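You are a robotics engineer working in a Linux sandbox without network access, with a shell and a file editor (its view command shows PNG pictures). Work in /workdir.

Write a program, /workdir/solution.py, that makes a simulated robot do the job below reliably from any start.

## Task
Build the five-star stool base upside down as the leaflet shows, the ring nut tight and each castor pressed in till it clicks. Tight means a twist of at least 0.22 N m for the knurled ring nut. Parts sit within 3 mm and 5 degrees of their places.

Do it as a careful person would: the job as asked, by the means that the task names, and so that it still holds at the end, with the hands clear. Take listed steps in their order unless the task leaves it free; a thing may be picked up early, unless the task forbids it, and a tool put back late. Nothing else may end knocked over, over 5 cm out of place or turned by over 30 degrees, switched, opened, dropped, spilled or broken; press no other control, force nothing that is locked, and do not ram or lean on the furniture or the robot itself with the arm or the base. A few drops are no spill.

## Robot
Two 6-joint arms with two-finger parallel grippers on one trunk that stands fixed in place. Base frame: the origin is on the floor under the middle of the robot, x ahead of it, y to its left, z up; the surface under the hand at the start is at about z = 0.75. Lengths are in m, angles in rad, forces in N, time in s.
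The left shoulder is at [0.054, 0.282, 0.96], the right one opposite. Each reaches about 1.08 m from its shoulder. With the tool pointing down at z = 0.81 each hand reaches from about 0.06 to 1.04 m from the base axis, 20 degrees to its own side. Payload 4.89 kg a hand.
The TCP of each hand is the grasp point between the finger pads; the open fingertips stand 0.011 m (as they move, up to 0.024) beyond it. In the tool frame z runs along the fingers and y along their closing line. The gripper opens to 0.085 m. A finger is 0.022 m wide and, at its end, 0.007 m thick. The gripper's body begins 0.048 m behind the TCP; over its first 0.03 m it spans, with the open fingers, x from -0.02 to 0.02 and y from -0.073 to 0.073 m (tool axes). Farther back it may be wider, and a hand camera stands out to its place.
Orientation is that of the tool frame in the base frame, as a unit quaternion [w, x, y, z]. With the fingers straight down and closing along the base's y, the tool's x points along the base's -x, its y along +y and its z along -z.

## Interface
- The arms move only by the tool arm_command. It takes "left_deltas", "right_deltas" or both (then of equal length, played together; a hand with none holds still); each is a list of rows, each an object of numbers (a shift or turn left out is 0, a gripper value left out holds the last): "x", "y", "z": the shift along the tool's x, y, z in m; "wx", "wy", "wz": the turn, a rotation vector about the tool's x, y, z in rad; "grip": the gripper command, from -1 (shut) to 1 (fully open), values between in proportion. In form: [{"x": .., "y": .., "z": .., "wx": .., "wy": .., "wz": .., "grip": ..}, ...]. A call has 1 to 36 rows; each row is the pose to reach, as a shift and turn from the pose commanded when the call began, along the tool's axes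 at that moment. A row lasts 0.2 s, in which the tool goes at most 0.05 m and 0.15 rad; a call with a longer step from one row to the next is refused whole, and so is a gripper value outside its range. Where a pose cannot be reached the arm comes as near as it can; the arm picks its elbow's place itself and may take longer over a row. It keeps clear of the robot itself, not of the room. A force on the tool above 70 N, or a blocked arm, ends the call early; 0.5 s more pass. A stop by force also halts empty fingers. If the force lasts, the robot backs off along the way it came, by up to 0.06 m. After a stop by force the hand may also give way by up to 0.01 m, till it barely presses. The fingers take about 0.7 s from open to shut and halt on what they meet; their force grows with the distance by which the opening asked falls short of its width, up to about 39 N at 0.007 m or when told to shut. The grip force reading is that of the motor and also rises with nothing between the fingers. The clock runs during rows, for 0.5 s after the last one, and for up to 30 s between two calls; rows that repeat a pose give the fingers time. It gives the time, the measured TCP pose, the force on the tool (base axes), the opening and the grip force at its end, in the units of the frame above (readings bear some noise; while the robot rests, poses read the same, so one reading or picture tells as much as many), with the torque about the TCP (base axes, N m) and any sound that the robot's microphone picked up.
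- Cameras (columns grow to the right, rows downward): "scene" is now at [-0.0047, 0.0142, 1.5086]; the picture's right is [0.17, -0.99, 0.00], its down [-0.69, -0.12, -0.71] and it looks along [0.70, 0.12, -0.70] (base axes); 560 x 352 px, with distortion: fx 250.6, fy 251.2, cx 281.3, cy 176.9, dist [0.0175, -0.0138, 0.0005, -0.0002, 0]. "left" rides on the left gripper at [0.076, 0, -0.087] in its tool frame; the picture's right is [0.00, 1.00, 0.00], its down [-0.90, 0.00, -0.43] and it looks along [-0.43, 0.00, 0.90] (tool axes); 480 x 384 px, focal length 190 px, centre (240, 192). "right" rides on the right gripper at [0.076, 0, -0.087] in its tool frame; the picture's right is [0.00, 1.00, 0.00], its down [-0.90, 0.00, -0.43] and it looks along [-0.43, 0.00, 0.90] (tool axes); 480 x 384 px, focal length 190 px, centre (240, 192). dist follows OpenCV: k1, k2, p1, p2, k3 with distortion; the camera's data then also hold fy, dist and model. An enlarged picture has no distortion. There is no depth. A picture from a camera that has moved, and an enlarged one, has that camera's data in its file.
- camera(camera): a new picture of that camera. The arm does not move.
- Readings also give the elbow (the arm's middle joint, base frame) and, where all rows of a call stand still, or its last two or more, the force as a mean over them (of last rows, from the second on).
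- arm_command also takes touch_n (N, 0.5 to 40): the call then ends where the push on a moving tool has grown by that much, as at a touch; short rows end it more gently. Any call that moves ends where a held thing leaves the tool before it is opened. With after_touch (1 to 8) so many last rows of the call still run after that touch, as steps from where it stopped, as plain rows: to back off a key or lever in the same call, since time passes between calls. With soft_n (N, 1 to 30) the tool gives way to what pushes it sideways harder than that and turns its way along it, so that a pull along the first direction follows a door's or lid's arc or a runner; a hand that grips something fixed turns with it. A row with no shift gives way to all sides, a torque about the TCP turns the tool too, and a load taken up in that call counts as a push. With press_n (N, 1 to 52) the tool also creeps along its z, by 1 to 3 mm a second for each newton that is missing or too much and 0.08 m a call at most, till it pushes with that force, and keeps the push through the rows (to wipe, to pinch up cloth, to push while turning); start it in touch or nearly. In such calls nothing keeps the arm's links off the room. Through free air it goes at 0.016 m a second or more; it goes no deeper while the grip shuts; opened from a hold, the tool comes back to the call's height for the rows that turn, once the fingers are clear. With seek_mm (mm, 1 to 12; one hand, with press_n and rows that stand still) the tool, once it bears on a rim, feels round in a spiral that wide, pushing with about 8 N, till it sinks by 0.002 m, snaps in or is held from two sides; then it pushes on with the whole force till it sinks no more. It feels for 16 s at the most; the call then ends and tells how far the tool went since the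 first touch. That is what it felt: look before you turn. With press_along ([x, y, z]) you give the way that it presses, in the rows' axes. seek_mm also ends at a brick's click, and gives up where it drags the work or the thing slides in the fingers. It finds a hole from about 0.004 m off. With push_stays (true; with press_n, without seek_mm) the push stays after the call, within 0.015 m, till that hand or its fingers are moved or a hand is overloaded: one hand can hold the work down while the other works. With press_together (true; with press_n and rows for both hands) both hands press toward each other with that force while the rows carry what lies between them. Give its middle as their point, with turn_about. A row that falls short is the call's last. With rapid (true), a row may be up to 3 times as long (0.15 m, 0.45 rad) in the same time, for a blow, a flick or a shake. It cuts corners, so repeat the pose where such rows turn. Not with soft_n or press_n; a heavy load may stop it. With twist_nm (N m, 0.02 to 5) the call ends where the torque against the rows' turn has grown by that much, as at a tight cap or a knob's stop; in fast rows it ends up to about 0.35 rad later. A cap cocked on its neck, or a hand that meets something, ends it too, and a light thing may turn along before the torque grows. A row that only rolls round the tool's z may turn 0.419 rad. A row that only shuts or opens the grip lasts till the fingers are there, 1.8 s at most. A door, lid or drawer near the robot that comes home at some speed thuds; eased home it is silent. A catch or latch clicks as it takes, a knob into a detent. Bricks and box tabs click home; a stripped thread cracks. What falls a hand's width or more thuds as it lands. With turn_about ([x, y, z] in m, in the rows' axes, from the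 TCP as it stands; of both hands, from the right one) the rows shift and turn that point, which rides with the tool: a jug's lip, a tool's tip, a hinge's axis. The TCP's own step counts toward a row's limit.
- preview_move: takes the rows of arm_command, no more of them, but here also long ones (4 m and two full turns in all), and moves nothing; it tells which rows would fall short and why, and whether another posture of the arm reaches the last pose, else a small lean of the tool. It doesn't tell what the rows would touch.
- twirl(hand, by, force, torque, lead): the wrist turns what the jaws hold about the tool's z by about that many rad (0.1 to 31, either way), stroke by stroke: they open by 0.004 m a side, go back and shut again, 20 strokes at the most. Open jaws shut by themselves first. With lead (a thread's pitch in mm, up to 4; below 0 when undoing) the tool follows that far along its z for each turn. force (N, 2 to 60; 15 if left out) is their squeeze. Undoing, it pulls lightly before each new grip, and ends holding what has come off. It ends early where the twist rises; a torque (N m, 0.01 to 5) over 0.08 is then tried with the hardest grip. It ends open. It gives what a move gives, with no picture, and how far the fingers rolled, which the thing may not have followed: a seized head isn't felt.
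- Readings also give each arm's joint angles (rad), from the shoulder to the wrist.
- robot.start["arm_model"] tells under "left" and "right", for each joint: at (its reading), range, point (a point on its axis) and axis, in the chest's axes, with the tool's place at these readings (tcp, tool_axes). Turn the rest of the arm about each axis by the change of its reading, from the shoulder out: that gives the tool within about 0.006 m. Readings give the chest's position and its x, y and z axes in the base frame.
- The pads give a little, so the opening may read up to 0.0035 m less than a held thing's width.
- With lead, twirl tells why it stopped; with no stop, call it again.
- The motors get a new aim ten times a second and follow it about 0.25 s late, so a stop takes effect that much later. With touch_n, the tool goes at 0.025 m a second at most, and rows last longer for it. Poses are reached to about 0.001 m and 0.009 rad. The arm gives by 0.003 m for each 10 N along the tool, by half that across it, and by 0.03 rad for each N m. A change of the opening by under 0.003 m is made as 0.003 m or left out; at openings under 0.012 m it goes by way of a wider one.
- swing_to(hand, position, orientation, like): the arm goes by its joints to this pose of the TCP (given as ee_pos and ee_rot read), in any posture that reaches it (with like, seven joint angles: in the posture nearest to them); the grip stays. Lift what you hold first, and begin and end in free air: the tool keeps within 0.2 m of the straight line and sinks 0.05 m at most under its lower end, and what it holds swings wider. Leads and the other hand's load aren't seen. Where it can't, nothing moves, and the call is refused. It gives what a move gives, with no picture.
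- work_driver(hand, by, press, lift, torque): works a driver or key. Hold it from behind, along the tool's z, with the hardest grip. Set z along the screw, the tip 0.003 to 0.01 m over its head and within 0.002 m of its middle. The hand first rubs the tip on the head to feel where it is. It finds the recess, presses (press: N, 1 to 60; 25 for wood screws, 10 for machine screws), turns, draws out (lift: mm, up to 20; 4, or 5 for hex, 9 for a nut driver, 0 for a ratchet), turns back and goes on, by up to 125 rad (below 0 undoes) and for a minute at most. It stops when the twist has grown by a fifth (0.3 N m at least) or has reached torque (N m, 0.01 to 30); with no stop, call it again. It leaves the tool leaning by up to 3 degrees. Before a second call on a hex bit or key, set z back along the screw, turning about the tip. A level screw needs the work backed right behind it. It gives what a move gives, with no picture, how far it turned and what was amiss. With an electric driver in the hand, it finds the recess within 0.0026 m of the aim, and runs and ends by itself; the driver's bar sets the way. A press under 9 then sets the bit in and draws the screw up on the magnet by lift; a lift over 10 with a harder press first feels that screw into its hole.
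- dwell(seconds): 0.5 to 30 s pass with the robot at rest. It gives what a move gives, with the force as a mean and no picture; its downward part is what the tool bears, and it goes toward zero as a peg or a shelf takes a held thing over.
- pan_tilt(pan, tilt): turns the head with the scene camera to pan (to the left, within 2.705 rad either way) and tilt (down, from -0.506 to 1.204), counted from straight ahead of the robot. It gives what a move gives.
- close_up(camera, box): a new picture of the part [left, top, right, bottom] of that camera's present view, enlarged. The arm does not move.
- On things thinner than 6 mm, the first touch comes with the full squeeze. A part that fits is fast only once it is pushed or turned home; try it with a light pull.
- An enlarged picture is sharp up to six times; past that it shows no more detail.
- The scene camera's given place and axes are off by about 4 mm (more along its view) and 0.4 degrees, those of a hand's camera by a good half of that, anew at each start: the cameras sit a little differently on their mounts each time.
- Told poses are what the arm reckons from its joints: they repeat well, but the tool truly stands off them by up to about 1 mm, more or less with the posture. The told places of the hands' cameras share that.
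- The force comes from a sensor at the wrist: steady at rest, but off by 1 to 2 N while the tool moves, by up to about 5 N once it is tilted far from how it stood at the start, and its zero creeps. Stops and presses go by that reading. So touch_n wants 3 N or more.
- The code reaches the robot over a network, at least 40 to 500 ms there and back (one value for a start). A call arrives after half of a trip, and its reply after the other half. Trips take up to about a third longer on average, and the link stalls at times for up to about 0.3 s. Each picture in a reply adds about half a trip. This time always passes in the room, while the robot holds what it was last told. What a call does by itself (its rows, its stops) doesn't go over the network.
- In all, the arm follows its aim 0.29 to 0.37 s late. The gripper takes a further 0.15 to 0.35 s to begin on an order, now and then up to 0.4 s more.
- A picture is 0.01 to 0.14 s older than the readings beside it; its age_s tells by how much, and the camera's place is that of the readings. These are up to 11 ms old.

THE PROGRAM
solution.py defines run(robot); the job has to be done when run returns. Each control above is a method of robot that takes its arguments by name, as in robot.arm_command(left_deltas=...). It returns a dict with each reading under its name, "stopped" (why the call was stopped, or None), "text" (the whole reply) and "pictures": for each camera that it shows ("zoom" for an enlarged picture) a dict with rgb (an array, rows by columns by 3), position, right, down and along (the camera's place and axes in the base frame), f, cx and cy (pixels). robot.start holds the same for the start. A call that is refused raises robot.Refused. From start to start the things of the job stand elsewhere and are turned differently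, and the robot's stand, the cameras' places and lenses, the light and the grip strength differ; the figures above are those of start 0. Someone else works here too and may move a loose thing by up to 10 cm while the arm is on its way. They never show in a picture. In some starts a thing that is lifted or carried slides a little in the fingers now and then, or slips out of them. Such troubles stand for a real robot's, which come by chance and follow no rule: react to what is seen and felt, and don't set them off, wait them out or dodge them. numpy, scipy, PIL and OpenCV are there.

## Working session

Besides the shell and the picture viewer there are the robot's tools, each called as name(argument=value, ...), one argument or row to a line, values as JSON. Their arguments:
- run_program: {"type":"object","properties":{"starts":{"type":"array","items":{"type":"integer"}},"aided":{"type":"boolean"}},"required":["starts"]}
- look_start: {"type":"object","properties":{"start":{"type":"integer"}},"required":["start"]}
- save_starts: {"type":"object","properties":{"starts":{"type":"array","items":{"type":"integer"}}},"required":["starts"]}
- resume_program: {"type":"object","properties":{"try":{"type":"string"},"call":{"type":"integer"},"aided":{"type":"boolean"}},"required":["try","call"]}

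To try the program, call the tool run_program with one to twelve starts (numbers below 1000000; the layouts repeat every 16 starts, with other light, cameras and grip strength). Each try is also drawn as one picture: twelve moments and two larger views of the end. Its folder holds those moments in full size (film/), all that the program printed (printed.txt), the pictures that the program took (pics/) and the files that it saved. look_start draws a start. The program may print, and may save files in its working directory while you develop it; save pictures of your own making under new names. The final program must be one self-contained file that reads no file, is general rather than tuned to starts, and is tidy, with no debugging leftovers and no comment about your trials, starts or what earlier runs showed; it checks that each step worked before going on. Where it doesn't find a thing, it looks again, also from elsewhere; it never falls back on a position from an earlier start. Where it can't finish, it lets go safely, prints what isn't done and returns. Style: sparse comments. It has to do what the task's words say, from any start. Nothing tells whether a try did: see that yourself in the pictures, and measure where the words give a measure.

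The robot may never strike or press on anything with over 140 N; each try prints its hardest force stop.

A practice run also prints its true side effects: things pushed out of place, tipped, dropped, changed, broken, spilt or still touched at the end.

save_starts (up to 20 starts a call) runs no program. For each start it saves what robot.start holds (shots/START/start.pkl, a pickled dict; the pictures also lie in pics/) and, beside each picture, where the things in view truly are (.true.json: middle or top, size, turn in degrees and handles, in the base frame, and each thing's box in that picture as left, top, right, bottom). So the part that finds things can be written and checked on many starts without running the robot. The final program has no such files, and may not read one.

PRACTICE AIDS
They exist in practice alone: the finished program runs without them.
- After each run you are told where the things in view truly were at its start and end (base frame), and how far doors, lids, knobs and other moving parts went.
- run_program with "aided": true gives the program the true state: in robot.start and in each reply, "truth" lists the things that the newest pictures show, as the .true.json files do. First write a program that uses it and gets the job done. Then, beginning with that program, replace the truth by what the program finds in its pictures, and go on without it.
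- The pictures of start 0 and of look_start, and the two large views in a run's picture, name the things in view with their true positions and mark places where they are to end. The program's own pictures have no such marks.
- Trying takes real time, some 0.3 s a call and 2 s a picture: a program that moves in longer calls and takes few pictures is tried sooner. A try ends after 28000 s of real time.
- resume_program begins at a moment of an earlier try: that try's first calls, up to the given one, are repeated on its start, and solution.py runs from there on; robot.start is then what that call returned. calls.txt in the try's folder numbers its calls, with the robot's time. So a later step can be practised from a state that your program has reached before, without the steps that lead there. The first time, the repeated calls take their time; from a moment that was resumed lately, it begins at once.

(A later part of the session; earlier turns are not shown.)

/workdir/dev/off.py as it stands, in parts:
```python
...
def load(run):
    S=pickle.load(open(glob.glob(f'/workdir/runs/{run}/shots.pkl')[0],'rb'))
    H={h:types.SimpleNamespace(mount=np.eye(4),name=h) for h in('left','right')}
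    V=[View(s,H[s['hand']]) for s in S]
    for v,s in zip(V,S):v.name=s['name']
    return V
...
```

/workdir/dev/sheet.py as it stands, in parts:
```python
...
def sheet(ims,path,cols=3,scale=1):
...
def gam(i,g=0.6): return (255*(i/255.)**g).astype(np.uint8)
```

```bash
cd /workdir; cat src/30_vision.py; cat src/40_bench.py
```

```text
# ---------------------------------------------------------------- vision

Match = namedtuple('Match', 'pose score')
CHROMA = {'green': (-0.17, -0.11), 'wood': (0.1, -0.25), 'grey': (0.0, 0.0), 'red': (0.6, -0.08),
          'orange': (0.38, -0.45), 'blue': (-0.18, 0.28)}
FREE = (20, 20, 20, 0.3, 0.3, 0.3)
NEAR = (20, 20, 2.5, 0.3, 0.3, 0.3)
FLAT = (20, 20, 0.3, 0.001, 0.001, 0.3)
BINS = 12


class View:
    """One picture of a hand's camera."""

    def __init__(self, picture, hand):
        self.rgb, self.f, self.hand = np.asarray(picture['rgb'], np.float32), picture['f'], hand
        self.centre = np.array([picture['cx'], picture['cy']]) - 0.5
        self.size = np.array(self.rgb.shape[1::-1])
        self.told = camera_pose(picture)
        self.screens = []
        self.maps = {}

    @property
    def pose(self):
        return self.told @ self.hand.mount

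    @property
    def eye(self):
        return self.pose[:3, 3]

    def project(self, points):
        pose = self.pose
        local = (points - pose[:3, 3]) @ pose[:3, :3]
        return local[..., :2] / np.maximum(local[..., 2:], 1) * self.f + self.centre

    def ground(self, pixels, height):
        rays = np.column_stack([(pixels - self.centre) / self.f, np.ones(len(pixels))]) @ self.pose[:3, :3].T
        return self.eye + rays * (height - self.eye[2]) / np.minimum(rays[:, 2:], -0.01)

    def inset(self, points):
        pixels = self.project(points)
        return np.minimum(pixels, self.size - 1 - pixels).min(axis=-1)

    def scale(self, point):
        return self.f / max((point - self.eye) @ self.pose[:3, 2], 1)

    def screened(self, points):
        """Which points lie behind the fingers or another known thing."""
        hidden = np.zeros(len(points), bool)
        rays = unit(self.eye - points)
        for shape, pose in self.screens:
            offset = apply(pose, shape.middle) - points
            along = (offset * rays).sum(axis=1)
            near = (norm(offset - rays * along[:, None], axis=1) < shape.radius) & (along > -shape.radius)
            if near.any():
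                steps = np.maximum(along[near, None] + np.arange(-shape.radius, shape.radius, 3), 2.5)
                probes = points[near, None] + rays[near, None] * steps[..., None]
                hidden[near] |= (shape.distance(pose, probes) < np.minimum(steps / 10 - 0.5, 0.7)).any(axis=1)
        return hidden

    @cached_property
    def gradient(self):
        soft = cv2.GaussianBlur(np.sqrt(self.rgb + 4) * 16, (0, 0), 0.8)
        return cv2.Sobel(soft, -1, 1, 0) / 8, cv2.Sobel(soft, -1, 0, 1) / 8

    @cached_property
    def noise(self):
        return max(2.5, 3.2 * np.percentile(norm(np.dstack(self.gradient), axis=2), 25))

    @cached_property
    def tones(self):
        soft = np.log(cv2.GaussianBlur(self.rgb, (0, 0), 1.0) + 6)
        return soft[..., 1], soft[..., ::2] - soft[..., 1:2]

    def cast(self):
        """The camera's colour cast, from the green of the bench."""
        chroma = self.tones[1].reshape(-1, 2)
        greenness = np.minimum(-chroma[:, 0], -chroma[:, 1])
        return np.median(chroma[greenness > np.percentile(greenness, 82)], axis=0) - CHROMA['green']

    @cached_property
    def colours(self):
        light, chroma = self.tones
        kind = norm(chroma[..., None, :] - self.hand.cast - np.float32([*CHROMA.values()]), axis=3).argmin(axis=2)
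        masks = {name: kind == k for k, name in enumerate(CHROMA)}
        bench = kind < 2
        light = light - np.median((light - 0.15 * kind)[bench] if bench.any() else light)
        masks['dark'], masks['light'] = masks['grey'] & (light < 0.05), masks['grey'] & (light > -0.1)
        return masks

    def share(self, colours, points, width):
        """How much of a patch of that width round each point has one of the colours."""
        mask = np.any([self.colours[c] for c in colours], axis=0).astype(np.float32)
        side = int(width * self.scale(points.mean(axis=0))) | 1
        u, v = np.clip(np.rint(self.project(points)), 0, self.size - 1).astype(int).T
        return cv2.blur(mask, (side, side))[v, u]

    def nearness(self, blur):
        """For each edge direction, how near each pixel is to such an edge; -1 beyond the picture."""
        blur = 1.4 ** round(np.log(max(blur, 1)) / np.log(1.4))
        if blur not in self.maps:
            gx, gy = self.gradient
            strongest = (gx * gx + gy * gy).argmax(axis=2)[..., None]
            gx, gy = (np.take_along_axis(g, strongest, 2)[..., 0] for g in (gx, gy))
            found = cv2.Canny(np.int16(gx * 50), np.int16(gy * 50), 30 * self.noise, 50 * self.noise,
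                              L2gradient=True) > 0
            angle = np.arctan2(gy, gx) / np.pi * BINS
            maps = []
            for k in range(BINS):
                alike = found & (np.abs((angle - k + BINS / 2) % BINS - BINS / 2) < 1.3)
                near = np.exp(-0.5 * (cv2.distanceTransform(np.uint8(~alike), cv2.DIST_L2, 3).clip(0, 99) / blur) ** 2)
                maps.append(np.pad(np.int8(near * 100), 1, constant_values=-1))
            self.maps[blur] = np.array(maps)
        return self.maps[blur]

    def edges_near(self, pixels, normals, reach):
        """The offset along each normal to the likeliest edge, and whether there is one."""
        steps = np.linspace(-reach, reach, 2 * int(min(4 * reach, 24)) + 1)
        probes = (pixels[:, None] + normals[:, None] * steps[:, None]).astype(np.float32)
        gx, gy = (cv2.remap(g, probes, None, cv2.INTER_CUBIC) for g in self.gradient)
        nx, ny = normals.T[..., None, None]
        across, along = norm(gx * nx + gy * ny, axis=2), norm(gy * nx - gx * ny, axis=2)
        peak = (across > self.noise) & (along < 0.5 * across)
        peak[:, 1:-1] &= (across[:, 1:-1] >= across[:, :-2]) & (across[:, 1:-1] > across[:, 2:])
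        peak[:, [0, -1]] = False
        merit = peak * np.sqrt(across) * np.exp(-(steps / reach) ** 2)
        return steps[merit.argmax(axis=1)], peak.any(axis=1)

    def visible(self, shape, pose):
        edges = shape.outline(apply(inv(pose), self.eye))
        edges = edges[self.inset(apply(pose, edges[:, :3])) > 3]
        return edges[~self.screened(apply(pose, edges[:, :3]))]

    def trace(self, pose, edges):
        points = apply(pose, edges[:, :3])
        pixels = self.project(points)
        tangents = unit(self.project(points + 0.1 * edges[:, 3:] @ pose[:3, :3].T) - pixels)
        return points, pixels, tangents[:, ::-1] * (-1, 1)


def camera_pose(picture):
    axes = np.column_stack([picture[k] for k in ('right', 'down', 'along')])
    return frame(*Rotation.from_matrix(axes).as_matrix().T, np.array(picture['position']) * 1000)


def support(shape, pose, views):
    """The share of the part's outline that the pictures confirm."""
    hits = [np.zeros(3)]
    for view in views:
        edges = view.visible(shape, pose)
        if len(edges):
            points, pixels, normals = view.trace(pose, edges)
            hits.append(view.edges_near(pixels, normals, max(1.3, 0.55 * view.scale(points[0])))[1])
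    return np.hstack(hits).mean()


def misfit(view, pose, edges, pivot, reach):
    """Edge errors in pixels, and their slopes by a move of the part and by one of the camera."""
    points, pixels, normals = view.trace(pose, edges)
    reach = max(reach * view.scale(pivot), 1.8)
    offsets, found = view.edges_near(pixels, normals, reach)
    axes = view.pose[:3, :3]
    local = (points - view.eye) @ axes
    slope = np.column_stack([normals, -(normals * local[:, :2]).sum(axis=1) / local[:, 2]]) * view.f / local[:, 2:]
    by_part = np.hstack([slope @ axes.T, np.cross(points - pivot, slope @ axes.T)])
    by_camera = -np.hstack([slope, np.cross(local, slope)])
    return np.column_stack([offsets, 0 * offsets + 0.22 * reach, by_part, by_camera])[found]


def solve(rows, spread, drift):
    """A robust least-squares step, held to a prior of that spread from which it has drifted so far."""
    offsets, widths, slopes = rows[:, 0], rows[:, 1], rows[:, 2:2 + len(spread)]
    stiffness = (1.5 / np.array(spread)) ** 2
    step = np.zeros(len(spread))
    for power in (0.5, 1, 1, 1, 2, 2):
        weights = (1 + ((offsets - slopes @ step) / widths) ** 2) ** -power
        step = np.linalg.solve(slopes.T @ (slopes * weights[:, None]) + np.diag(stiffness),
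                               slopes.T @ (weights * offsets) - stiffness * drift)
    return step


def fit(shape, pose, views, spread=FREE, reaches=(3, 2.5, 2, 1.5, 1, 1, 0.6, 0.5)):
    drift = np.zeros(6)
    for k, reach in enumerate(reaches):
        if k % 3 == 0:
            seen = [(view, view.visible(shape, pose)) for view in views]
        pivot = apply(pose, shape.middle)
        rows = [misfit(view, pose, edges, pivot, reach) for view, edges in seen if len(edges)]
        if not rows:
            return Match(pose, 0.0)
        step = solve(np.vstack(rows), spread, drift)
        drift += step
        pose = shift(step[:3]) @ about(pivot, step[3:]) @ pose
    return Match(pose, support(shape, pose, views))


def fit_mount(shape, pose, views):
    """Corrects the mount of the camera that took these views of one part."""
    hand = views[0].hand
    for reach in (5, 4, 3, 2, 2, 1.5, 1, 1, 0.6, 0.5):
        pivot = apply(pose, shape.middle)
        rows = np.vstack([misfit(view, pose, view.visible(shape, pose), pivot, reach) for view in views])
        drift = np.r_[np.zeros(6), hand.mount[:3, 3], rotvec(hand.mount)]
        step = solve(rows, FREE + (2, 2, 3, 0.005, 0.005, 0.005), drift)
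        pose = shift(step[:3]) @ about(pivot, step[3:6]) @ pose
        hand.mount = hand.mount @ shift(step[6:9]) @ turn(step[9:])
    return Match(pose, support(shape, pose, views))


def rank(shape, view, attitude, places, blur):
    """How well the outline matches with the part's middle at each of these nearby places."""
    centre = places.mean(axis=0)
    pose = shift(centre) @ attitude @ shift(-shape.middle)
    edges = shape.sketch(apply(inv(pose), view.eye))
    points, _, normals = view.trace(pose, edges)
    maps = view.nearness(blur * view.scale(centre))
    bins = np.rint(np.arctan2(normals[:, 1], normals[:, 0]) / np.pi * BINS).astype(np.int32) % BINS
    axes = view.pose[:3, :3]
    body, moves = np.float32((points - view.eye) @ axes), np.float32((places - centre) @ axes)
    zoom = np.float32(view.f) / (moves[:, 2:] + body[:, 2])
    u, v = (((moves[:, k, None] + body[:, k]) * zoom + np.float32(view.centre[k] + 1.5))
            .clip(0, int(view.size[k]) + 1).astype(np.int32) for k in (0, 1))
    values = maps.take((bins * maps.shape[1] + v) * maps.shape[2] + u)
    return values.sum(axis=1) / np.maximum((values >= 0).sum(axis=1), 0.8 * len(edges)) / 100


def propose(shape, view, trials, blur):
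    """Rough matches, best first, from (attitude, places) trials."""
    rough = []
    for attitude, places in trials:
        scores = rank(shape, view, attitude, places, blur)
        rough.append(Match(shift(places[scores.argmax()]) @ attitude @ shift(-shape.middle), scores.max()))
    return sorted(rough, key=lambda match: -match.score)


def apart(shape, a, b):
    """How far two poses of a part differ, in mm at its ends."""
    ends = shape.middle + shape.radius * np.array([Z, -Z] if shape.round else [X, -X, Y, Z])
    return norm(apply(a, ends) - apply(b, ends), axis=1).max()


def distinct(shape, matches, count):
    kept = []
    for match in matches:
        if all(apart(shape, match.pose, other.pose) > 0.15 * shape.radius + 2 for other in kept):
            kept.append(match)
            if len(kept) == count:
                break
    return kept


def best_of(matches):
    return max(matches, key=lambda match: match.score, default=Match(None, 0.0))


def track(shape, views, attitudes, places, spread=FREE, tries=3):
    """The best match among these attitudes and places of the part's middle, refined."""
    rough = propose(shape, views[0], [(attitude, places) for attitude in attitudes], 0.45 * shape.grain)
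    return best_of(fit(shape, match.pose, views, spread) for match in distinct(shape, rough, tries))


def attitude_of(pose):
    return shift(-pose[:3, 3]) @ pose


def settle(shape, match, views):
    """Improves a match by trying tilts and turns round it."""
    yaws = (0,) if shape.round else (0, -5 / shape.radius, 5 / shape.radius)
    for _ in range(3):
        attitudes = [lean @ turn(Z * yaw) @ attitude_of(match.pose) for lean in leans(8, 18) for yaw in yaws]
        places = apply(match.pose, shape.middle) + disc(9, 0.7 * shape.grain)
        before, match = match, best_of([match, track(shape, views, attitudes, places, NEAR)])
        if match.score < before.score + 0.03:
            break
    return match


# ---------------------------------------------------------------- what lies on the bench

class Thing:
    def __init__(self, shape, pose):
        self.shape, self.pose = shape, pose
        self.seat = None
        self.failures = 0

    @property
    def middle(self):
        return apply(self.pose, self.shape.middle)


class Bench:
    """The known things, and the search for those that are missing."""
    AREA = (510, 1130), (-460, 900)

    def __init__(self):
        self.things = []

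    def all(self, *shapes):
        return [thing for thing in self.things if thing.shape in shapes]

    def loose(self, *shapes):
        return [thing for thing in self.all(*shapes) if thing.seat is None]

    def floor(self, points):
        probes = points * (1, 1, 0) + Z * TABLE
        raised = [board.shape.distance(board.pose, probes) < 0 for board in self.all(LEG_BOARD, CASTOR_BOARD)]
        return TABLE + BOARD * np.any(raised, axis=0) + 0 * points[..., 2]

    def room(self, points, skip=(), radii=0.0):
        """The distance from each point to the nearest thing, reckoned up to 40 mm."""
        room = np.minimum(points[..., 2] - TABLE, 40 + radii)
        for thing in self.things:
            if thing not in skip:
                offsets = points - thing.middle
                near = np.einsum('...i,...i', offsets, offsets) < (1.2 * thing.shape.radius + 40 + radii) ** 2
                if near.any():
                    room[near] = np.minimum(room[near], thing.shape.distance(thing.pose, points[near]))
        return room - radii

    def cells(self, shape, views):
        """Patches of the bench where the colours allow the part, each with its best view."""
        grid = np.meshgrid(*(np.arange(*span, shape.grain) for span in self.AREA), 0.0)
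        places = np.stack(grid, axis=-1).reshape(-1, 3)
        places[:, 2] = self.floor(places) - shape.bottom(shape.rests[0] @ shift(-shape.middle))
        insets = np.array([view.inset(places) for view in views])
        for k, view in enumerate(views):
            mine = places[(insets.argmax(axis=0) == k) & (insets[k] > 0)]
            if len(mine):
                inner = view.share(shape.colours, mine, min(2 * shape.radius, 56))
                outer = view.share(shape.colours, mine, 5 * shape.radius)
                mine = mine[(inner > shape.cover) & (outer < 0.7)]
            for other in self.all(*KIT, LEAFLET):
                mine = mine[other.shape.distance(other.pose, mine) > 5]
            labels = (mine[:, :2] // (16 * shape.grain)) @ (1000, 1)
            for label in np.unique(labels):
                yield view, mine[labels == label]

    def trials(self, shape, places):
        """The ways in which the part can rest at these places."""
        ground = places * (1, 1, 0) + self.floor(places)[:, None] * Z
        for rest in shape.rests:
            raised = ground - Z * shape.bottom(rest @ shift(-shape.middle))
            for yaw in shape.yaws:
                yield yaw @ rest, raised
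        if shape is CASTOR:
            for hole in self.holes():
                if norm((places - hole)[:, :2], axis=1).min() < 22:
                    for yaw in shape.yaws:
                        yield yaw, hole + apply(yaw, shape.middle) + disc(6, 2)

    def holes(self):
        """Where the tip of an upright castor can be."""
        return ([apply(board.pose, (x, y, 11)) for board in self.all(CASTOR_BOARD) for x, y, *_ in HOLDERS]
                + [apply(sleeve.pose, Z * 7) for sleeve in self.all(SLEEVE) if sleeve.seat is not None])

    def find(self, shape, count, views):
        """Adds parts of that shape from the views until there are so many."""
        rough = []
        for view, places in self.cells(shape, views):
            matches = propose(shape, view, self.trials(shape, places), 0.5 * shape.grain)
            rough += [(match, view) for match in distinct(shape, matches, 2)]
        rough.sort(key=lambda entry: -entry[0].score)
        spread = NEAR if shape in KIT else FLAT
        reaches = shape.grain * np.array([1.3, 1, 0.8, 0.6, 0.5, 0.4, 0.3, 0.2])
        fine = [(fit(shape, match.pose, [view], spread, reaches), view) for match, view in rough[:8 + 8 * count]]
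        for match, view in sorted(fine, key=lambda entry: -entry[0].score):
            if len(self.all(shape)) < count and match.score > 0.3 and self.vacant(shape, match.pose):
                if shape in KIT:
                    match = settle(shape, match, [view])
                print('  cand', shape.name, apply(match.pose, shape.middle).round(), round(tilt_of(match.pose) / DEG), round(match.score, 2))  # DEV
                if match.score > shape.sure and self.vacant(shape, match.pose):
                    self.things.append(Thing(shape, match.pose))
        return len(self.all(shape)) == count

    def vacant(self, shape, pose):
        points = apply(pose, shape.hull)
        return all(np.mean(other.shape.distance(other.pose, points) < 1) < 0.2
                   and norm(other.middle - apply(pose, shape.middle)) > 15 for other in self.all(*KIT))
```

```bash
cd /workdir; cat dev/base.py dev/off.py dev/t1.py dev/sheet.py; cat tools_truth.py; python3 tools_truth.py 0 8
```

```text
import numpy as np, json, pickle
from scipy.spatial.transform import Rotation as Rot
from PIL import Image
np.set_printoptions(precision=4,suppress=True,linewidth=200)
def rotm(q): return Rot.from_quat([q[1],q[2],q[3],q[0]]).as_matrix()
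DOWN=np.diag([-1.,1,-1])
def rz(a): return Rot.from_rotvec([0,0,a]).as_matrix()
def ry(a): return Rot.from_rotvec([0,a,0]).as_matrix()
def rx(a): return Rot.from_rotvec([a,0,0]).as_matrix()
CAMP=np.array([0.076,0,-0.087]); CAMA=np.array([-0.43,0,0.903])
class B:
    def __init__(s,robot): s.r=robot; s.st=robot.start; s.shots=[]
    def pose(s,h): return np.array(s.st[h+'_ee_pos']),rotm(s.st[h+'_ee_rot'])
    def move(s,h,p,R,grip=None,v=0.045,**kw):
        for it in range(5):
            p0,R0=s.pose(h)
            d=R0.T@(np.array(p)-p0); w=Rot.from_matrix(R0.T@R).as_rotvec()
            n=max(1,int(np.ceil(max(np.linalg.norm(d)/v,np.linalg.norm(w)/0.14))))
            rows=[dict(zip(('x','y','z','wx','wy','wz'),map(float,np.r_[d,w]*i/n))) for i in range(1,min(n,36)+1)]
            if grip is not None: rows[0]['grip']=grip
            s.st=s.r.arm_command(**{h+'_deltas':rows},**kw)
            if n<=36 or s.st['stopped']: break
        if s.st['stopped']: print('stopped',s.st['stopped'])
        return s.st
    def look(s,h,target,dist,yaw,tilt):
        R=rz(yaw)@DOWN@ry(tilt)
        c=np.array(target)-R@CAMA*dist
        s.move(h,c-R@CAMP,R)
        print('look',h,s.pose(h)[0]-(c-R@CAMP),s.st[h+'_joint angles'])
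    def snap(s,h,name,zoom=1,at=(240,192)):
        if zoom==1: p=s.r.camera(camera=h)['pictures'][h]
        else: p=s.r.close_up(camera=h,box=[at[0]-240/zoom,at[1]-192/zoom,at[0]+240/zoom,at[1]+192/zoom])['pictures']['zoom']
        p=dict(p); p['name']=name; p['hand']=h; p['pos']=s.st[h+'_ee_pos']; p['rot']=s.st[h+'_ee_rot']; p['q']=s.st[h+'_joint angles']
        s.shots.append(p)
    def save(s): pickle.dump(s.shots,open('shots.pkl','wb'))
import glob,pickle,time,sys,types
src=''.join(open(f).read() for f in sorted(glob.glob('/workdir/src/[0-8]*.py')))
open('/workdir/dev/sol.py','w').write(src)
from sol import *
from sheet import *
np.set_printoptions(precision=2,suppress=True,linewidth=200)
def load(run):
    S=pickle.load(open(glob.glob(f'/workdir/runs/{run}/shots.pkl')[0],'rb'))
    H={h:types.SimpleNamespace(mount=np.eye(4),name=h) for h in('left','right')}
    V=[View(s,H[s['hand']]) for s in S]
    for v,s in zip(V,S):v.name=s['name']
    return V
def overlay(v,items,g=.8,text=''):
    im=gam(v.rgb.astype(np.uint8),g).copy()
    for shape,pose in items:
        e=v.visible(shape,pose)
        if not len(e):continue
        p,u,n=v.trace(pose,e);f=v.edges_near(u,n,max(1.3,.55*v.scale(p[0])))[1]
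        for a,b in zip(u,f): cv2.circle(im,tuple((a*16).astype(int)),11,(0,255,0) if b else (255,0,255),-1,cv2.LINE_AA,4)
    cv2.putText(im,text,(4,16),0,.5,(255,255,0),1)
    return im
def classes(v):
    im=np.zeros(v.rgb.shape,np.uint8)
    for k,c in dict(green=(0,120,0),wood=(200,160,80),red=(255,0,0),orange=(255,128,0),blue=(0,0,255),dark=(0,0,0),light=(255,255,255)).items(): im[v.colours[k]]=c
    im[v.colours['dark']&v.colours['light']]=128
    return im
from off import *
for r in sys.argv[1:]:
    V=load(r);print(r)
    W=[v for v in V if v.name=='wide'];T=[v for v in V if v.name=='tile']
    for v in W:v.hand.cast=v.cast()
    b=Bench()
    for sh,n,vs in [(LEG_BOARD,1,W),(CASTOR_BOARD,1,W),(LEAFLET,1,W)]+[(s,n+1,T) for s,n in KIT.items()]:
        t=time.time();b.find(sh,n,vs);print(sh.name,len(b.all(sh)),round(time.time()-t,1))
    sheet([overlay(v,[(t.shape,t.pose) for t in b.things]) for v in V if v is not V[1]],'../pics/a.png',3)
import numpy as np, cv2
from PIL import Image
def sheet(ims,path,cols=3,scale=1):
    ims=[cv2.resize(i,None,fx=scale,fy=scale,interpolation=cv2.INTER_AREA if scale<1 else cv2.INTER_CUBIC) if scale!=1 else i for i in ims]
    h=max(i.shape[0] for i in ims); w=max(i.shape[1] for i in ims)
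    rows=(len(ims)+cols-1)//cols
    out=np.zeros((rows*h,cols*w,3),np.uint8)
    for k,i in enumerate(ims):
        if i.ndim==2: i=np.dstack([i]*3)
        out[k//cols*h:k//cols*h+i.shape[0],k%cols*w:k%cols*w+i.shape[1]]=i
    Image.fromarray(out).save(path)
def gam(i,g=0.6): return (255*(i/255.)**g).astype(np.uint8)
import json,sys,pickle
def things(s):
    out=[]
    for c in ['scene','left','right']:
        for t in json.load(open(f'shots/{s}/pics/000_{c}.true.json'))['things']:
            if not any(o['name']==t['name'] and o['centre']==t['centre'] for o in out): out.append(t)
    return out
if __name__=='__main__':
  for s in map(int,sys.argv[1:]):
    d=pickle.load(open(f'shots/{s}/start.pkl','rb'))
    print('---',s,d['left_ee_pos'],d['right_ee_pos'],d['chest position'],d['head pan, tilt'])
    for t in sorted(things(s),key=lambda t:t['name']):
        print(t['name'],t['centre'],t['yaw'],t['tilt'],t['foot_top_z'], t['size'] if t['name'] not in('aluminium leg','nylon sleeve','push-in castor') or s<0 else '', {k:v for k,v in t.items() if k not in('name','centre','size','yaw','tilt','foot_top_z','box')} or '')
--- 0 [0.677, 0.2566, 1.0321] [0.7124, -0.2813, 1.0164] [0.0, -0.0001, 0.9599] [0.173, 0.78]
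aluminium leg [0.607, 0.524, 0.777] -90.0 0 [0.759, 0.795]  
aluminium leg [0.663, 0.524, 0.777] -90.0 0 [0.759, 0.795]  
aluminium leg [0.719, 0.524, 0.777] -90.0 0 [0.759, 0.795]  
aluminium leg [0.775, 0.524, 0.777] -90.0 0 [0.759, 0.795]  
aluminium leg [0.831, 0.524, 0.777] -90.0 0 [0.759, 0.795]  
nylon sleeve [0.579, -0.253, 0.771] -141.0 0 [0.759, 0.782]  
nylon sleeve [0.763, -0.091, 0.771] -55.0 0 [0.759, 0.782]  
nylon sleeve [0.715, -0.09, 0.771] -56.0 0 [0.759, 0.782]  
nylon sleeve [0.796, -0.011, 0.762] 110.0 0 [0.75, 0.773]  
nylon sleeve [0.897, -0.112, 0.771] -69.0 0 [0.759, 0.782]  
push-in castor [0.591, -0.164, 0.785] 168.0 92 [0.759, 0.811]  
push-in castor [0.668, -0.158, 0.803] -91.0 3 [0.76, 0.846]  
push-in castor [0.819, -0.256, 0.783] -62.0 90 [0.759, 0.808]  
push-in castor [1.004, -0.111, 0.774] 104.0 90 [0.75, 0.799]  
retaining plate [0.922, 0.57, 0.767] -90.0 0 [0.759, 0.775] [0.098, 0.098, 0.016] 
slotted hub [0.823, 0.167, 0.783] -49.0 0 [0.75, 0.816] [0.12, 0.114, 0.066] 
--- 8 [0.6285, 0.3671, 1.0266] [0.5231, -0.202, 1.0032] [-0.0002, -0.0002, 0.96] [0.258, 0.798]
aluminium leg [0.632, 0.628, 0.777] -90.0 0 [0.759, 0.795]  
aluminium leg [0.688, 0.628, 0.777] -90.0 0 [0.759, 0.795]  
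aluminium leg [0.744, 0.628, 0.777] -90.0 0 [0.759, 0.795]  
aluminium leg [0.8, 0.629, 0.777] -90.0 0 [0.759, 0.795]  
aluminium leg [0.856, 0.629, 0.777] -90.0 0 [0.759, 0.795]  
nylon sleeve [0.554, 0.023, 0.76] -105.0 80 [0.742, 0.778]  
nylon sleeve [0.649, 0.052, 0.762] 20.0 0 [0.75, 0.773]  
nylon sleeve [0.722, 0.0, 0.771] -82.0 0 [0.759, 0.782]  
nylon sleeve [0.85, 0.099, 0.762] -14.0 0 [0.75, 0.773]  
nylon sleeve [0.89, 0.03, 0.771] 171.0 0 [0.759, 0.782]  
push-in castor [0.549, -0.072, 0.778] -11.0 88 [0.746, 0.81]  
push-in castor [0.639, -0.043, 0.783] 8.0 90 [0.759, 0.808]  
push-in castor [0.723, -0.139, 0.783] 25.0 90 [0.759, 0.808]  
push-in castor [0.819, -0.063, 0.803] -90.0 3 [0.76, 0.847]  
retaining plate [1.011, 0.683, 0.765] 100.0 9 [0.749, 0.782] [0.098, 0.098, 0.016] 
slotted hub [0.76, 0.262, 0.783] 96.0 0 [0.75, 0.816] [0.12, 0.114, 0.066] 
```

View /workdir/start0/pics/000_scene.png

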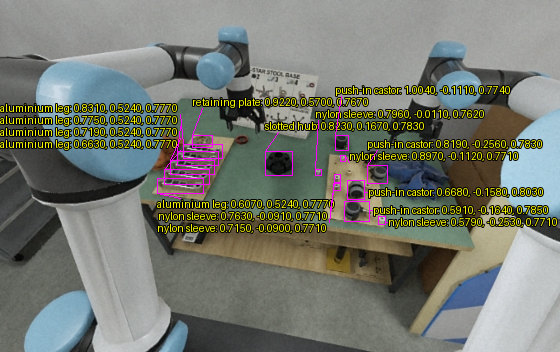

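```bash
cd /workdir; cat solution.py | head -80; ls pics runs/003_start0 runs/003_start0/pics | head -80; python3 tools_truth.py 1 2 3 4 5 6 7 9 10 11 12 13 14 15 | grep -v aluminium
```

```text
import numpy as np, json, pickle
from scipy.spatial.transform import Rotation as Rot
from PIL import Image
np.set_printoptions(precision=4,suppress=True,linewidth=200)
def rotm(q): return Rot.from_quat([q[1],q[2],q[3],q[0]]).as_matrix()
DOWN=np.diag([-1.,1,-1])
def rz(a): return Rot.from_rotvec([0,0,a]).as_matrix()
def ry(a): return Rot.from_rotvec([0,a,0]).as_matrix()
def rx(a): return Rot.from_rotvec([a,0,0]).as_matrix()
CAMP=np.array([0.076,0,-0.087]); CAMA=np.array([-0.43,0,0.903])
class B:
    def __init__(s,robot): s.r=robot; s.st=robot.start; s.shots=[]
    def pose(s,h): return np.array(s.st[h+'_ee_pos']),rotm(s.st[h+'_ee_rot'])
    def move(s,h,p,R,grip=None,v=0.045,**kw):
        for it in range(5):
            p0,R0=s.pose(h)
            d=R0.T@(np.array(p)-p0); w=Rot.from_matrix(R0.T@R).as_rotvec()
            n=max(1,int(np.ceil(max(np.linalg.norm(d)/v,np.linalg.norm(w)/0.14))))
            rows=[dict(zip(('x','y','z','wx','wy','wz'),map(float,np.r_[d,w]*i/n))) for i in range(1,min(n,36)+1)]
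            if grip is not None: rows[0]['grip']=grip
            s.st=s.r.arm_command(**{h+'_deltas':rows},**kw)
            if n<=36 or s.st['stopped']: break
        if s.st['stopped']: print('stopped',s.st['stopped'])
        return s.st
    def look(s,h,target,dist,yaw,tilt):
        R=rz(yaw)@DOWN@ry(tilt)
        c=np.array(target)-R@CAMA*dist
        s.move(h,c-R@CAMP,R)
        print('look',h,s.pose(h)[0]-(c-R@CAMP),s.st[h+'_joint angles'])
    def snap(s,h,name,zoom=1,at=(240,192)):
        if zoom==1: p=s.r.camera(camera=h)['pictures'][h]
        else: p=s.r.close_up(camera=h,box=[at[0]-240/zoom,at[1]-192/zoom,at[0]+240/zoom,at[1]+192/zoom])['pictures']['zoom']
        p=dict(p); p['name']=name; p['hand']=h; p['pos']=s.st[h+'_ee_pos']; p['rot']=s.st[h+'_ee_rot']; p['q']=s.st[h+'_joint angles']
        s.shots.append(p)
    def save(s): pickle.dump(s.shots,open('shots.pkl','wb'))
import time
def run(robot):
    b=B(robot); h='left'
    p,R=b.pose(h)
    def go(pts,**kw):
        nonlocal p,R
        rows=[dict(zip(('x','y','z','wx','wy','wz'),map(float,np.r_[R.T@(q-p),Rot.from_matrix(R.T@Q).as_rotvec()]))) for q,Q in pts]
        b.st=robot.arm_command(left_deltas=rows,**kw);p,R=pts[-1];m,M=b.pose(h)
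        return np.r_[(m-p)*1e3,Rot.from_matrix(M@R.T).as_rotvec()*1e3].round(1)
    rng=np.random.default_rng(0)
    print(go([(p+np.array([0,0.01,-0.02])*i,R) for i in range(1,6)]));p0,R0=p,R
    for L,kw in ((1.5,{}),(3,{}),(6,{}),(4,dict(touch_n=5))):
        for i in range(6):
            q=p0+rng.uniform(-1,1,3)*1e-3;Q=Rot.from_rotvec(rng.uniform(-1,1,3)*.007).as_matrix()@R0
            print(L,((q-p0)*1e3).round(1),go([(q+[0,0,L*1e-3],Q),(q,Q)],**kw))
    for i in range(6):
        q=p0+rng.uniform(-1,1,3)*1e-3;Q=Rot.from_rotvec(rng.uniform(-1,1,3)*.007).as_matrix()@R0
        print('all',((q-p0)*1e3).round(1),go([(q+[.003,.003,.003],Rot.from_rotvec([.025,.025,.025]).as_matrix()@Q),(q,Q)]))
    b.move(h,[0.66,0.4,0.97],DOWN)
    R=np.array([[0,0,1.],[1,0,0],[0,1,0]]).T@ry(0.0)
    R=np.array([[0,0,-1.],[-1,0,0],[0,1,0]]).T@ry(0.44)
    b.move('right',[0.66,-0.15,1.05],rz(1.57)@DOWN)
    b.move('right',[0.66,-0.0,1.05],R)
    for yaw,g in ((0,1),(1.57,1),(1.57,-0.2),(1.57,-1),(-1.57,0.3)):
        b.move(h,[0.66,0.4,0.95],rz(yaw)@DOWN,grip=g);b.move(h,[0.66,0.4,0.95],rz(yaw)@DOWN);b.snap('right','grip',4);b.shots[-1]['other']=(b.pose(h),b.st['left_finger_gap'])
    b.snap('right','grip',1)
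    b.save()
pics:
a.png
b.png
scenes0.png
scenes1.png

runs/003_start0:
calls.txt
film
film.png
pics
printed.txt
shots.pkl
solution.py

runs/003_start0/pics:
000_left.json
000_left.png
000_right.json
000_right.png
000_scene.json
000_scene.png
002_zoom.json
002_zoom.png
005_zoom.json
005_zoom.png
007_zoom.json
007_zoom.png
009_zoom.json
009_zoom.png
012_zoom.json
012_zoom.png
015_zoom.json
015_zoom.png
017_zoom.json
017_zoom.png
020_zoom.json
020_zoom.png
022_zoom.json
022_zoom.png
023_left.json
023_left.png
026_zoom.json
026_zoom.png
029_zoom.json
029_zoom.png
031_zoom.json
031_zoom.png
034_zoom.json
034_zoom.png
036_zoom.json
036_zoom.png
039_zoom.json
039_zoom.png
041_zoom.json
041_zoom.png
044_zoom.json
044_zoom.png
046_zoom.json
046_zoom.png
049_zoom.json
049_zoom.png
052_zoom.json
052_zoom.png
054_zoom.json
054_zoom.png
057_zoom.json
057_zoom.png
059_zoom.json
059_zoom.png
062_zoom.json
062_zoom.png
064_zoom.json
064_zoom.png
067_zoom.json
067_zoom.png
069_zoom.json
069_zoom.png
072_zoom.json
072_zoom.png
--- 1 [0.5812, 0.2289, 1.1051] [0.6957, -0.3042, 1.0396] [0.0001, -0.0001, 0.9599] [0.262, 0.803]
nylon sleeve [0.565, -0.012, 0.762] 71.0 0 [0.75, 0.773]  
nylon sleeve [0.778, -0.046, 0.771] 5.0 0 [0.759, 0.782]  
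nylon sleeve [0.655, -0.113, 0.771] -121.0 0 [0.759, 0.782]  
nylon sleeve [0.986, -0.011, 0.762] 156.0 0 [0.75, 0.773]  
nylon sleeve [0.849, -0.034, 0.771] -93.0 0 [0.759, 0.782]  
push-in castor [0.616, -0.193, 0.783] 24.0 90 [0.759, 0.808]  
push-in castor [0.591, -0.107, 0.783] -160.0 90 [0.759, 0.808]  
push-in castor [0.77, -0.205, 0.784] -29.0 92 [0.758, 0.811]  
push-in castor [0.82, -0.113, 0.803] -90.0 3 [0.76, 0.846]  
retaining plate [0.943, 0.607, 0.767] -93.0 0 [0.759, 0.775] [0.098, 0.098, 0.016] 
slotted hub [0.809, 0.273, 0.783] -174.0 0 [0.75, 0.816] [0.12, 0.114, 0.066] 
--- 2 [0.6395, 0.2007, 1.0668] [0.6871, -0.4075, 1.07] [0.0001, -0.0001, 0.96] [0.138, 0.78]
nylon sleeve [0.77, -0.122, 0.771] -25.0 0 [0.759, 0.782]  
nylon sleeve [0.608, -0.181, 0.771] 158.0 0 [0.759, 0.782]  
nylon sleeve [0.738, -0.186, 0.771] 117.0 0 [0.759, 0.782]  
nylon sleeve [0.982, -0.142, 0.762] 117.0 0 [0.75, 0.773]  
nylon sleeve [0.805, -0.021, 0.762] -22.0 0 [0.75, 0.773]  
push-in castor [0.628, -0.287, 0.783] -26.0 69 [0.741, 0.824]  
push-in castor [0.636, -0.112, 0.783] 69.0 90 [0.759, 0.808]  
push-in castor [0.718, -0.267, 0.784] 172.0 72 [0.743, 0.824]  
push-in castor [0.82, -0.213, 0.803] -90.0 3 [0.76, 0.846]  
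retaining plate [0.922, 0.52, 0.767] -90.0 0 [0.759, 0.775] [0.098, 0.098, 0.016] 
slotted hub [0.727, 0.112, 0.783] -71.0 0 [0.75, 0.816] [0.12, 0.114, 0.066] 
--- 3 [0.5666, 0.1772, 1.0396] [0.625, -0.2322, 1.1069] [0.0001, 0.0, 0.96] [0.234, 0.799]
nylon sleeve [0.683, -0.083, 0.772] 76.0 7 [0.758, 0.785]  
nylon sleeve [0.755, -0.104, 0.771] 113.0 0 [0.759, 0.782]  
nylon sleeve [0.683, -0.129, 0.771] -125.0 0 [0.759, 0.782]  
nylon sleeve [0.797, -0.049, 0.771] -14.0 0 [0.759, 0.782]  
nylon sleeve [0.918, -0.07, 0.771] 61.0 0 [0.759, 0.782]  
push-in castor [0.599, -0.202, 0.783] 0.0 90 [0.759, 0.808]  
push-in castor [0.618, -0.112, 0.783] 12.0 90 [0.759, 0.808]  
push-in castor [0.702, -0.189, 0.783] 85.0 90 [0.759, 0.808]  
push-in castor [0.847, -0.108, 0.783] 69.0 90 [0.759, 0.808]  
retaining plate [0.922, 0.62, 0.767] -90.0 0 [0.759, 0.775] [0.098, 0.098, 0.016] 
slotted hub [0.78, 0.237, 0.783] -13.0 0 [0.75, 0.816] [0.12, 0.114, 0.066] 
--- 4 [0.5364, 0.162, 1.0176] [0.5185, -0.2124, 1.0788] [0.0, -0.0001, 0.96] [0.234, 0.82]
nylon sleeve [0.647, -0.109, 0.771] -91.0 0 [0.759, 0.782]  
nylon sleeve [0.736, -0.064, 0.771] -96.0 0 [0.759, 0.782]  
nylon sleeve [0.728, 0.01, 0.759] -175.0 80 [0.744, 0.775]  
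nylon sleeve [0.976, -0.074, 0.762] 18.0 0 [0.75, 0.773]  
nylon sleeve [0.841, -0.027, 0.771] 49.0 0 [0.759, 0.782]  
push-in castor [0.595, -0.209, 0.783] -14.0 90 [0.759, 0.808]  
push-in castor [0.713, -0.13, 0.785] 36.0 92 [0.759, 0.811]  
push-in castor [0.795, -0.203, 0.783] -1.0 90 [0.759, 0.808]  
push-in castor [0.866, -0.117, 0.785] 175.0 92 [0.759, 0.81]  
retaining plate [0.943, 0.611, 0.767] -87.0 0 [0.759, 0.775] [0.098, 0.098, 0.016] 
slotted hub [0.722, 0.17, 0.783] 45.0 0 [0.75, 0.816] [0.12, 0.114, 0.066] 
--- 5 [0.6422, 0.2826, 1.0185] [0.6859, -0.2613, 1.0312] [-0.0, -0.0, 0.96] [0.127, 0.81]
nylon sleeve [0.762, -0.221, 0.771] -83.0 0 [0.759, 0.782]  
nylon sleeve [0.71, -0.11, 0.771] 2.0 0 [0.759, 0.782]  
nylon sleeve [0.746, -0.137, 0.771] -90.0 0 [0.759, 0.782]  
nylon sleeve [0.842, 0.013, 0.762] -88.0 0 [0.75, 0.773]  
nylon sleeve [0.848, -0.116, 0.771] -81.0 0 [0.759, 0.782]  
push-in castor [0.654, -0.222, 0.783] -131.0 90 [0.759, 0.808]  
push-in castor [0.595, -0.185, 0.783] -41.0 90 [0.759, 0.808]  
push-in castor [0.661, -0.349, 0.777] -130.0 81 [0.741, 0.813]  
push-in castor [0.82, -0.213, 0.803] -90.0 3 [0.76, 0.846]  
retaining plate [0.933, 0.505, 0.767] -88.0 0 [0.759, 0.775] [0.098, 0.098, 0.016] 
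slotted hub [0.797, 0.175, 0.783] -60.0 0 [0.75, 0.816] [0.12, 0.114, 0.066] 
--- 6 [0.5412, 0.288, 1.0568] [0.6238, -0.2514, 1.0667] [0.0002, -0.0002, 0.9599] [0.199, 0.794]
nylon sleeve [0.629, -0.051, 0.771] -111.0 0 [0.759, 0.782]  
nylon sleeve [0.594, -0.137, 0.771] -3.0 0 [0.759, 0.782]  
nylon sleeve [0.758, -0.118, 0.771] 51.0 0 [0.759, 0.782]  
nylon sleeve [0.983, -0.009, 0.762] 146.0 0 [0.75, 0.773]  
nylon sleeve [0.951, -0.109, 0.759] -151.0 80 [0.744, 0.775]  
push-in castor [0.607, -0.198, 0.803] -86.0 3 [0.76, 0.846]  
push-in castor [0.672, -0.121, 0.803] -86.0 3 [0.76, 0.846]  
push-in castor [0.738, -0.199, 0.783] 33.0 90 [0.759, 0.808]  
push-in castor [0.812, -0.111, 0.803] -86.0 3 [0.76, 0.846]  
retaining plate [0.938, 0.611, 0.767] -86.0 0 [0.759, 0.775] [0.098, 0.098, 0.016] 
slotted hub [0.774, 0.265, 0.783] 127.0 0 [0.75, 0.816] [0.12, 0.114, 0.066] 
--- 7 [0.6836, 0.199, 1.0189] [0.6423, -0.3376, 1.0904] [0.0, 0.0, 0.9602] [0.415, 0.792]
nylon sleeve [0.618, -0.113, 0.771] 58.0 0 [0.759, 0.782]  
nylon sleeve [0.552, -0.094, 0.759] -95.0 80 [0.744, 0.775]  
nylon sleeve [0.652, -0.049, 0.762] -91.0 0 [0.75, 0.773]  
nylon sleeve [0.798, -0.088, 0.771] -45.0 0 [0.759, 0.782]  
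nylon sleeve [0.894, -0.141, 0.771] 5.0 0 [0.759, 0.782]  
push-in castor [0.654, -0.202, 0.783] -27.0 90 [0.759, 0.808]  
push-in castor [0.741, -0.162, 0.783] -15.0 90 [0.759, 0.808]  
push-in castor [0.794, -0.24, 0.783] 7.0 90 [0.759, 0.808]  
push-in castor [0.968, -0.177, 0.774] 125.0 90 [0.75, 0.799]  
retaining plate [0.922, 0.57, 0.767] -90.0 0 [0.759, 0.775] [0.098, 0.098, 0.016] 
slotted hub [0.837, 0.177, 0.783] 84.0 0 [0.75, 0.816] [0.12, 0.114, 0.066] 
--- 9 [0.5622, 0.2632, 1.0429] [0.532, -0.1765, 1.0317] [-0.0001, 0.0001, 0.9598] [0.311, 0.833]
nylon sleeve [0.568, -0.227, 0.762] 180.0 0 [0.75, 0.773]  
nylon sleeve [0.764, -0.092, 0.771] 123.0 0 [0.759, 0.782]  
nylon sleeve [0.707, -0.024, 0.771] -139.0 0 [0.759, 0.782]  
nylon sleeve [0.794, 0.103, 0.762] -21.0 0 [0.75, 0.773]  
nylon sleeve [0.821, -0.017, 0.771] 165.0 0 [0.759, 0.782]  
push-in castor [0.636, -0.188, 0.783] 55.0 90 [0.759, 0.808]  
push-in castor [0.712, -0.127, 0.783] -57.0 90 [0.759, 0.808]  
push-in castor [0.809, -0.202, 0.783] -67.0 90 [0.759, 0.808]  
push-in castor [0.82, -0.113, 0.803] -90.0 3 [0.76, 0.846]  
retaining plate [0.979, 0.609, 0.765] -75.0 9 [0.748, 0.783] [0.098, 0.098, 0.016] 
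slotted hub [0.759, 0.28, 0.783] -71.0 0 [0.75, 0.816] [0.12, 0.114, 0.066] 
--- 10 [0.6247, 0.2166, 1.0553] [0.5653, -0.2514, 1.0527] [0.0001, 0.0002, 0.9601] [0.147, 0.822]
nylon sleeve [0.587, -0.039, 0.771] 32.0 0 [0.759, 0.782]  
nylon sleeve [0.684, -0.01, 0.771] -143.0 0 [0.759, 0.782]  
nylon sleeve [0.728, -0.112, 0.771] -81.0 0 [0.759, 0.782]  
nylon sleeve [0.838, 0.074, 0.762] 136.0 0 [0.75, 0.773]  
nylon sleeve [0.859, -0.068, 0.771] 54.0 0 [0.759, 0.782]  
push-in castor [0.574, -0.241, 0.777] 131.0 68 [0.732, 0.822]  
push-in castor [0.618, -0.118, 0.783] 52.0 90 [0.759, 0.808]  
push-in castor [0.741, -0.199, 0.783] -7.0 90 [0.759, 0.808]  
push-in castor [1.001, -0.118, 0.774] 81.0 90 [0.75, 0.799]  
retaining plate [0.924, 0.607, 0.767] -88.0 0 [0.759, 0.775] [0.098, 0.098, 0.016] 
slotted hub [0.744, 0.226, 0.783] -132.0 0 [0.75, 0.816] [0.12, 0.114, 0.066] 
--- 11 [0.5408, 0.1473, 1.0157] [0.5253, -0.1959, 1.0472] [0.0001, 0.0, 0.9599] [0.169, 0.789]
nylon sleeve [0.585, -0.029, 0.771] 6.0 0 [0.759, 0.782]  
nylon sleeve [0.619, -0.145, 0.771] -136.0 0 [0.759, 0.782]  
nylon sleeve [0.736, -0.071, 0.771] 117.0 0 [0.759, 0.782]  
nylon sleeve [0.788, -0.054, 0.771] 113.0 0 [0.759, 0.782]  
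nylon sleeve [0.952, 0.014, 0.762] -166.0 0 [0.75, 0.773]  
push-in castor [0.603, -0.237, 0.781] 59.0 96 [0.747, 0.815]  
push-in castor [0.68, -0.113, 0.803] -90.0 3 [0.76, 0.846]  
push-in castor [0.68, -0.185, 0.783] 88.0 90 [0.759, 0.808]  
push-in castor [0.82, -0.113, 0.803] -90.0 3 [0.76, 0.846]  
retaining plate [0.936, 0.616, 0.767] -91.0 0 [0.759, 0.775] [0.098, 0.098, 0.016] 
slotted hub [0.744, 0.207, 0.783] 170.0 0 [0.75, 0.816] [0.12, 0.114, 0.066] 
--- 12 [0.5875, 0.1518, 1.0249] [0.6278, -0.3703, 1.0461] [0.0001, -0.0001, 0.96] [0.075, 0.787]
nylon sleeve [0.607, -0.183, 0.771] -74.0 0 [0.759, 0.782]  
nylon sleeve [0.773, -0.073, 0.76] 157.0 80 [0.743, 0.777]  
nylon sleeve [0.567, -0.106, 0.762] -33.0 0 [0.75, 0.773]  
nylon sleeve [0.988, -0.115, 0.762] -104.0 0 [0.75, 0.773]  
nylon sleeve [0.836, -0.118, 0.771] 50.0 0 [0.759, 0.782]  
push-in castor [0.565, -0.301, 0.782] -22.0 95 [0.747, 0.816]  
push-in castor [0.751, -0.213, 0.783] -169.0 90 [0.759, 0.808]  
push-in castor [0.754, -0.307, 0.783] 12.0 90 [0.759, 0.808]  
push-in castor [0.82, -0.213, 0.803] -90.0 3 [0.76, 0.846]  
retaining plate [0.922, 0.522, 0.767] -90.0 0 [0.759, 0.775] [0.098, 0.098, 0.016] 
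slotted hub [0.79, 0.138, 0.783] -25.0 0 [0.75, 0.816] [0.12, 0.114, 0.066] 
--- 13 [0.5958, 0.2818, 1.1047] [0.522, -0.2043, 1.062] [0.0, -0.0, 0.9603] [0.195, 0.82]
nylon sleeve [0.552, -0.095, 0.76] 55.0 80 [0.742, 0.778]  
nylon sleeve [0.662, 0.012, 0.76] 148.0 80 [0.745, 0.775]  
nylon sleeve [0.615, -0.073, 0.771] 90.0 0 [0.759, 0.782]  
nylon sleeve [0.786, -0.045, 0.771] 60.0 0 [0.759, 0.782]  
nylon sleeve [0.944, 0.013, 0.762] -159.0 0 [0.75, 0.773]  
push-in castor [0.562, -0.197, 0.78] 170.0 87 [0.746, 0.815]  
push-in castor [0.681, -0.14, 0.789] 71.0 108 [0.749, 0.83]  
push-in castor [0.664, -0.264, 0.774] 127.0 90 [0.75, 0.799]  
push-in castor [0.801, -0.151, 0.783] 159.0 90 [0.759, 0.808]  
retaining plate [0.94, 0.608, 0.767] -90.0 0 [0.759, 0.775] [0.098, 0.098, 0.016] 
slotted hub [0.73, 0.259, 0.783] -146.0 0 [0.75, 0.816] [0.12, 0.114, 0.066] 
--- 14 [0.6361, 0.3498, 1.1081] [0.543, -0.1399, 1.0744] [-0.0003, 0.0002, 0.96] [0.211, 0.764]
nylon sleeve [0.777, 0.021, 0.771] 62.0 0 [0.759, 0.782]  
nylon sleeve [0.705, 0.035, 0.771] 23.0 0 [0.759, 0.782]  
nylon sleeve [0.763, 0.082, 0.771] 11.0 0 [0.759, 0.782]  
nylon sleeve [0.865, 0.192, 0.762] -33.0 0 [0.75, 0.773]  
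nylon sleeve [0.821, 0.123, 0.762] 151.0 0 [0.75, 0.773]  
push-in castor [0.613, -0.108, 0.783] 27.0 90 [0.759, 0.808]  
push-in castor [0.615, -0.017, 0.783] 30.0 90 [0.759, 0.808]  
push-in castor [0.75, -0.085, 0.803] -90.0 3 [0.76, 0.846]  
push-in castor [0.852, -0.025, 0.783] -81.0 90 [0.759, 0.808]  
retaining plate [0.927, 0.721, 0.767] -91.0 0 [0.759, 0.775] [0.098, 0.098, 0.016] 
slotted hub [0.835, 0.383, 0.783] 99.0 0 [0.75, 0.816] [0.12, 0.114, 0.066] 
--- 15 [0.5479, 0.2772, 1.0211] [0.6939, -0.2633, 1.0187] [-0.0001, -0.0, 0.96] [0.225, 0.833]
nylon sleeve [0.646, 0.022, 0.759] 180.0 80 [0.744, 0.775]  
nylon sleeve [0.621, -0.122, 0.771] -1.0 0 [0.759, 0.782]  
nylon sleeve [0.595, -0.032, 0.771] -178.0 0 [0.759, 0.782]  
nylon sleeve [0.865, 0.067, 0.762] -16.0 0 [0.75, 0.773]  
nylon sleeve [0.907, 0.013, 0.762] -147.0 0 [0.75, 0.773]  
push-in castor [0.57, -0.202, 0.783] -135.0 100 [0.747, 0.82]  
push-in castor [0.716, -0.1, 0.783] 150.0 90 [0.759, 0.808]  
push-in castor [0.74, -0.199, 0.783] 55.0 90 [0.759, 0.808]  
push-in castor [0.876, -0.139, 0.783] -147.0 90 [0.759, 0.808]  
retaining plate [0.922, 0.62, 0.767] -90.0 0 [0.759, 0.775] [0.098, 0.098, 0.016] 
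slotted hub [0.746, 0.217, 0.783] -163.0 0 [0.75, 0.816] [0.12, 0.114, 0.066] 
```

```bash
cd /workdir/dev; cat > v0.py <<'E'
from off import *
V=load('003_start0')
print([(i,v.name) for i,v in enumerate(V)])
sheet([gam(v.rgb.astype(np.uint8),.7) for v in V],'../pics/a.png',7,0.5)
E
python3 v0.py
```

```text
[(0, 'hub'), (1, 'hub'), (2, 'hub'), (3, 'hub'), (4, 'hub'), (5, 'hub'), (6, 'hub'), (7, 'hub'), (8, 'hub'), (9, 'wide'), (10, 'leg'), (11, 'leg'), (12, 'leg'), (13, 'leg'), (14, 'leg'), (15, 'leg'), (16, 'leg'), (17, 'plate'), (18, 'plate'), (19, 'plate'), (20, 'plate'), (21, 'nut'), (22, 'nut'), (23, 'nut'), (24, 'nut'), (25, 'cup'), (26, 'cup'), (27, 'cup'), (28, 'cup'), (29, 'cside'), (30, 'cside'), (31, 'cside'), (32, 'cside'), (33, 'cside2'), (34, 'cside2'), (35, 'cside2'), (36, 'cside2'), (37, 'sleeve'), (38, 'sleeve'), (39, 'sleeve'), (40, 'sleeve')]
```

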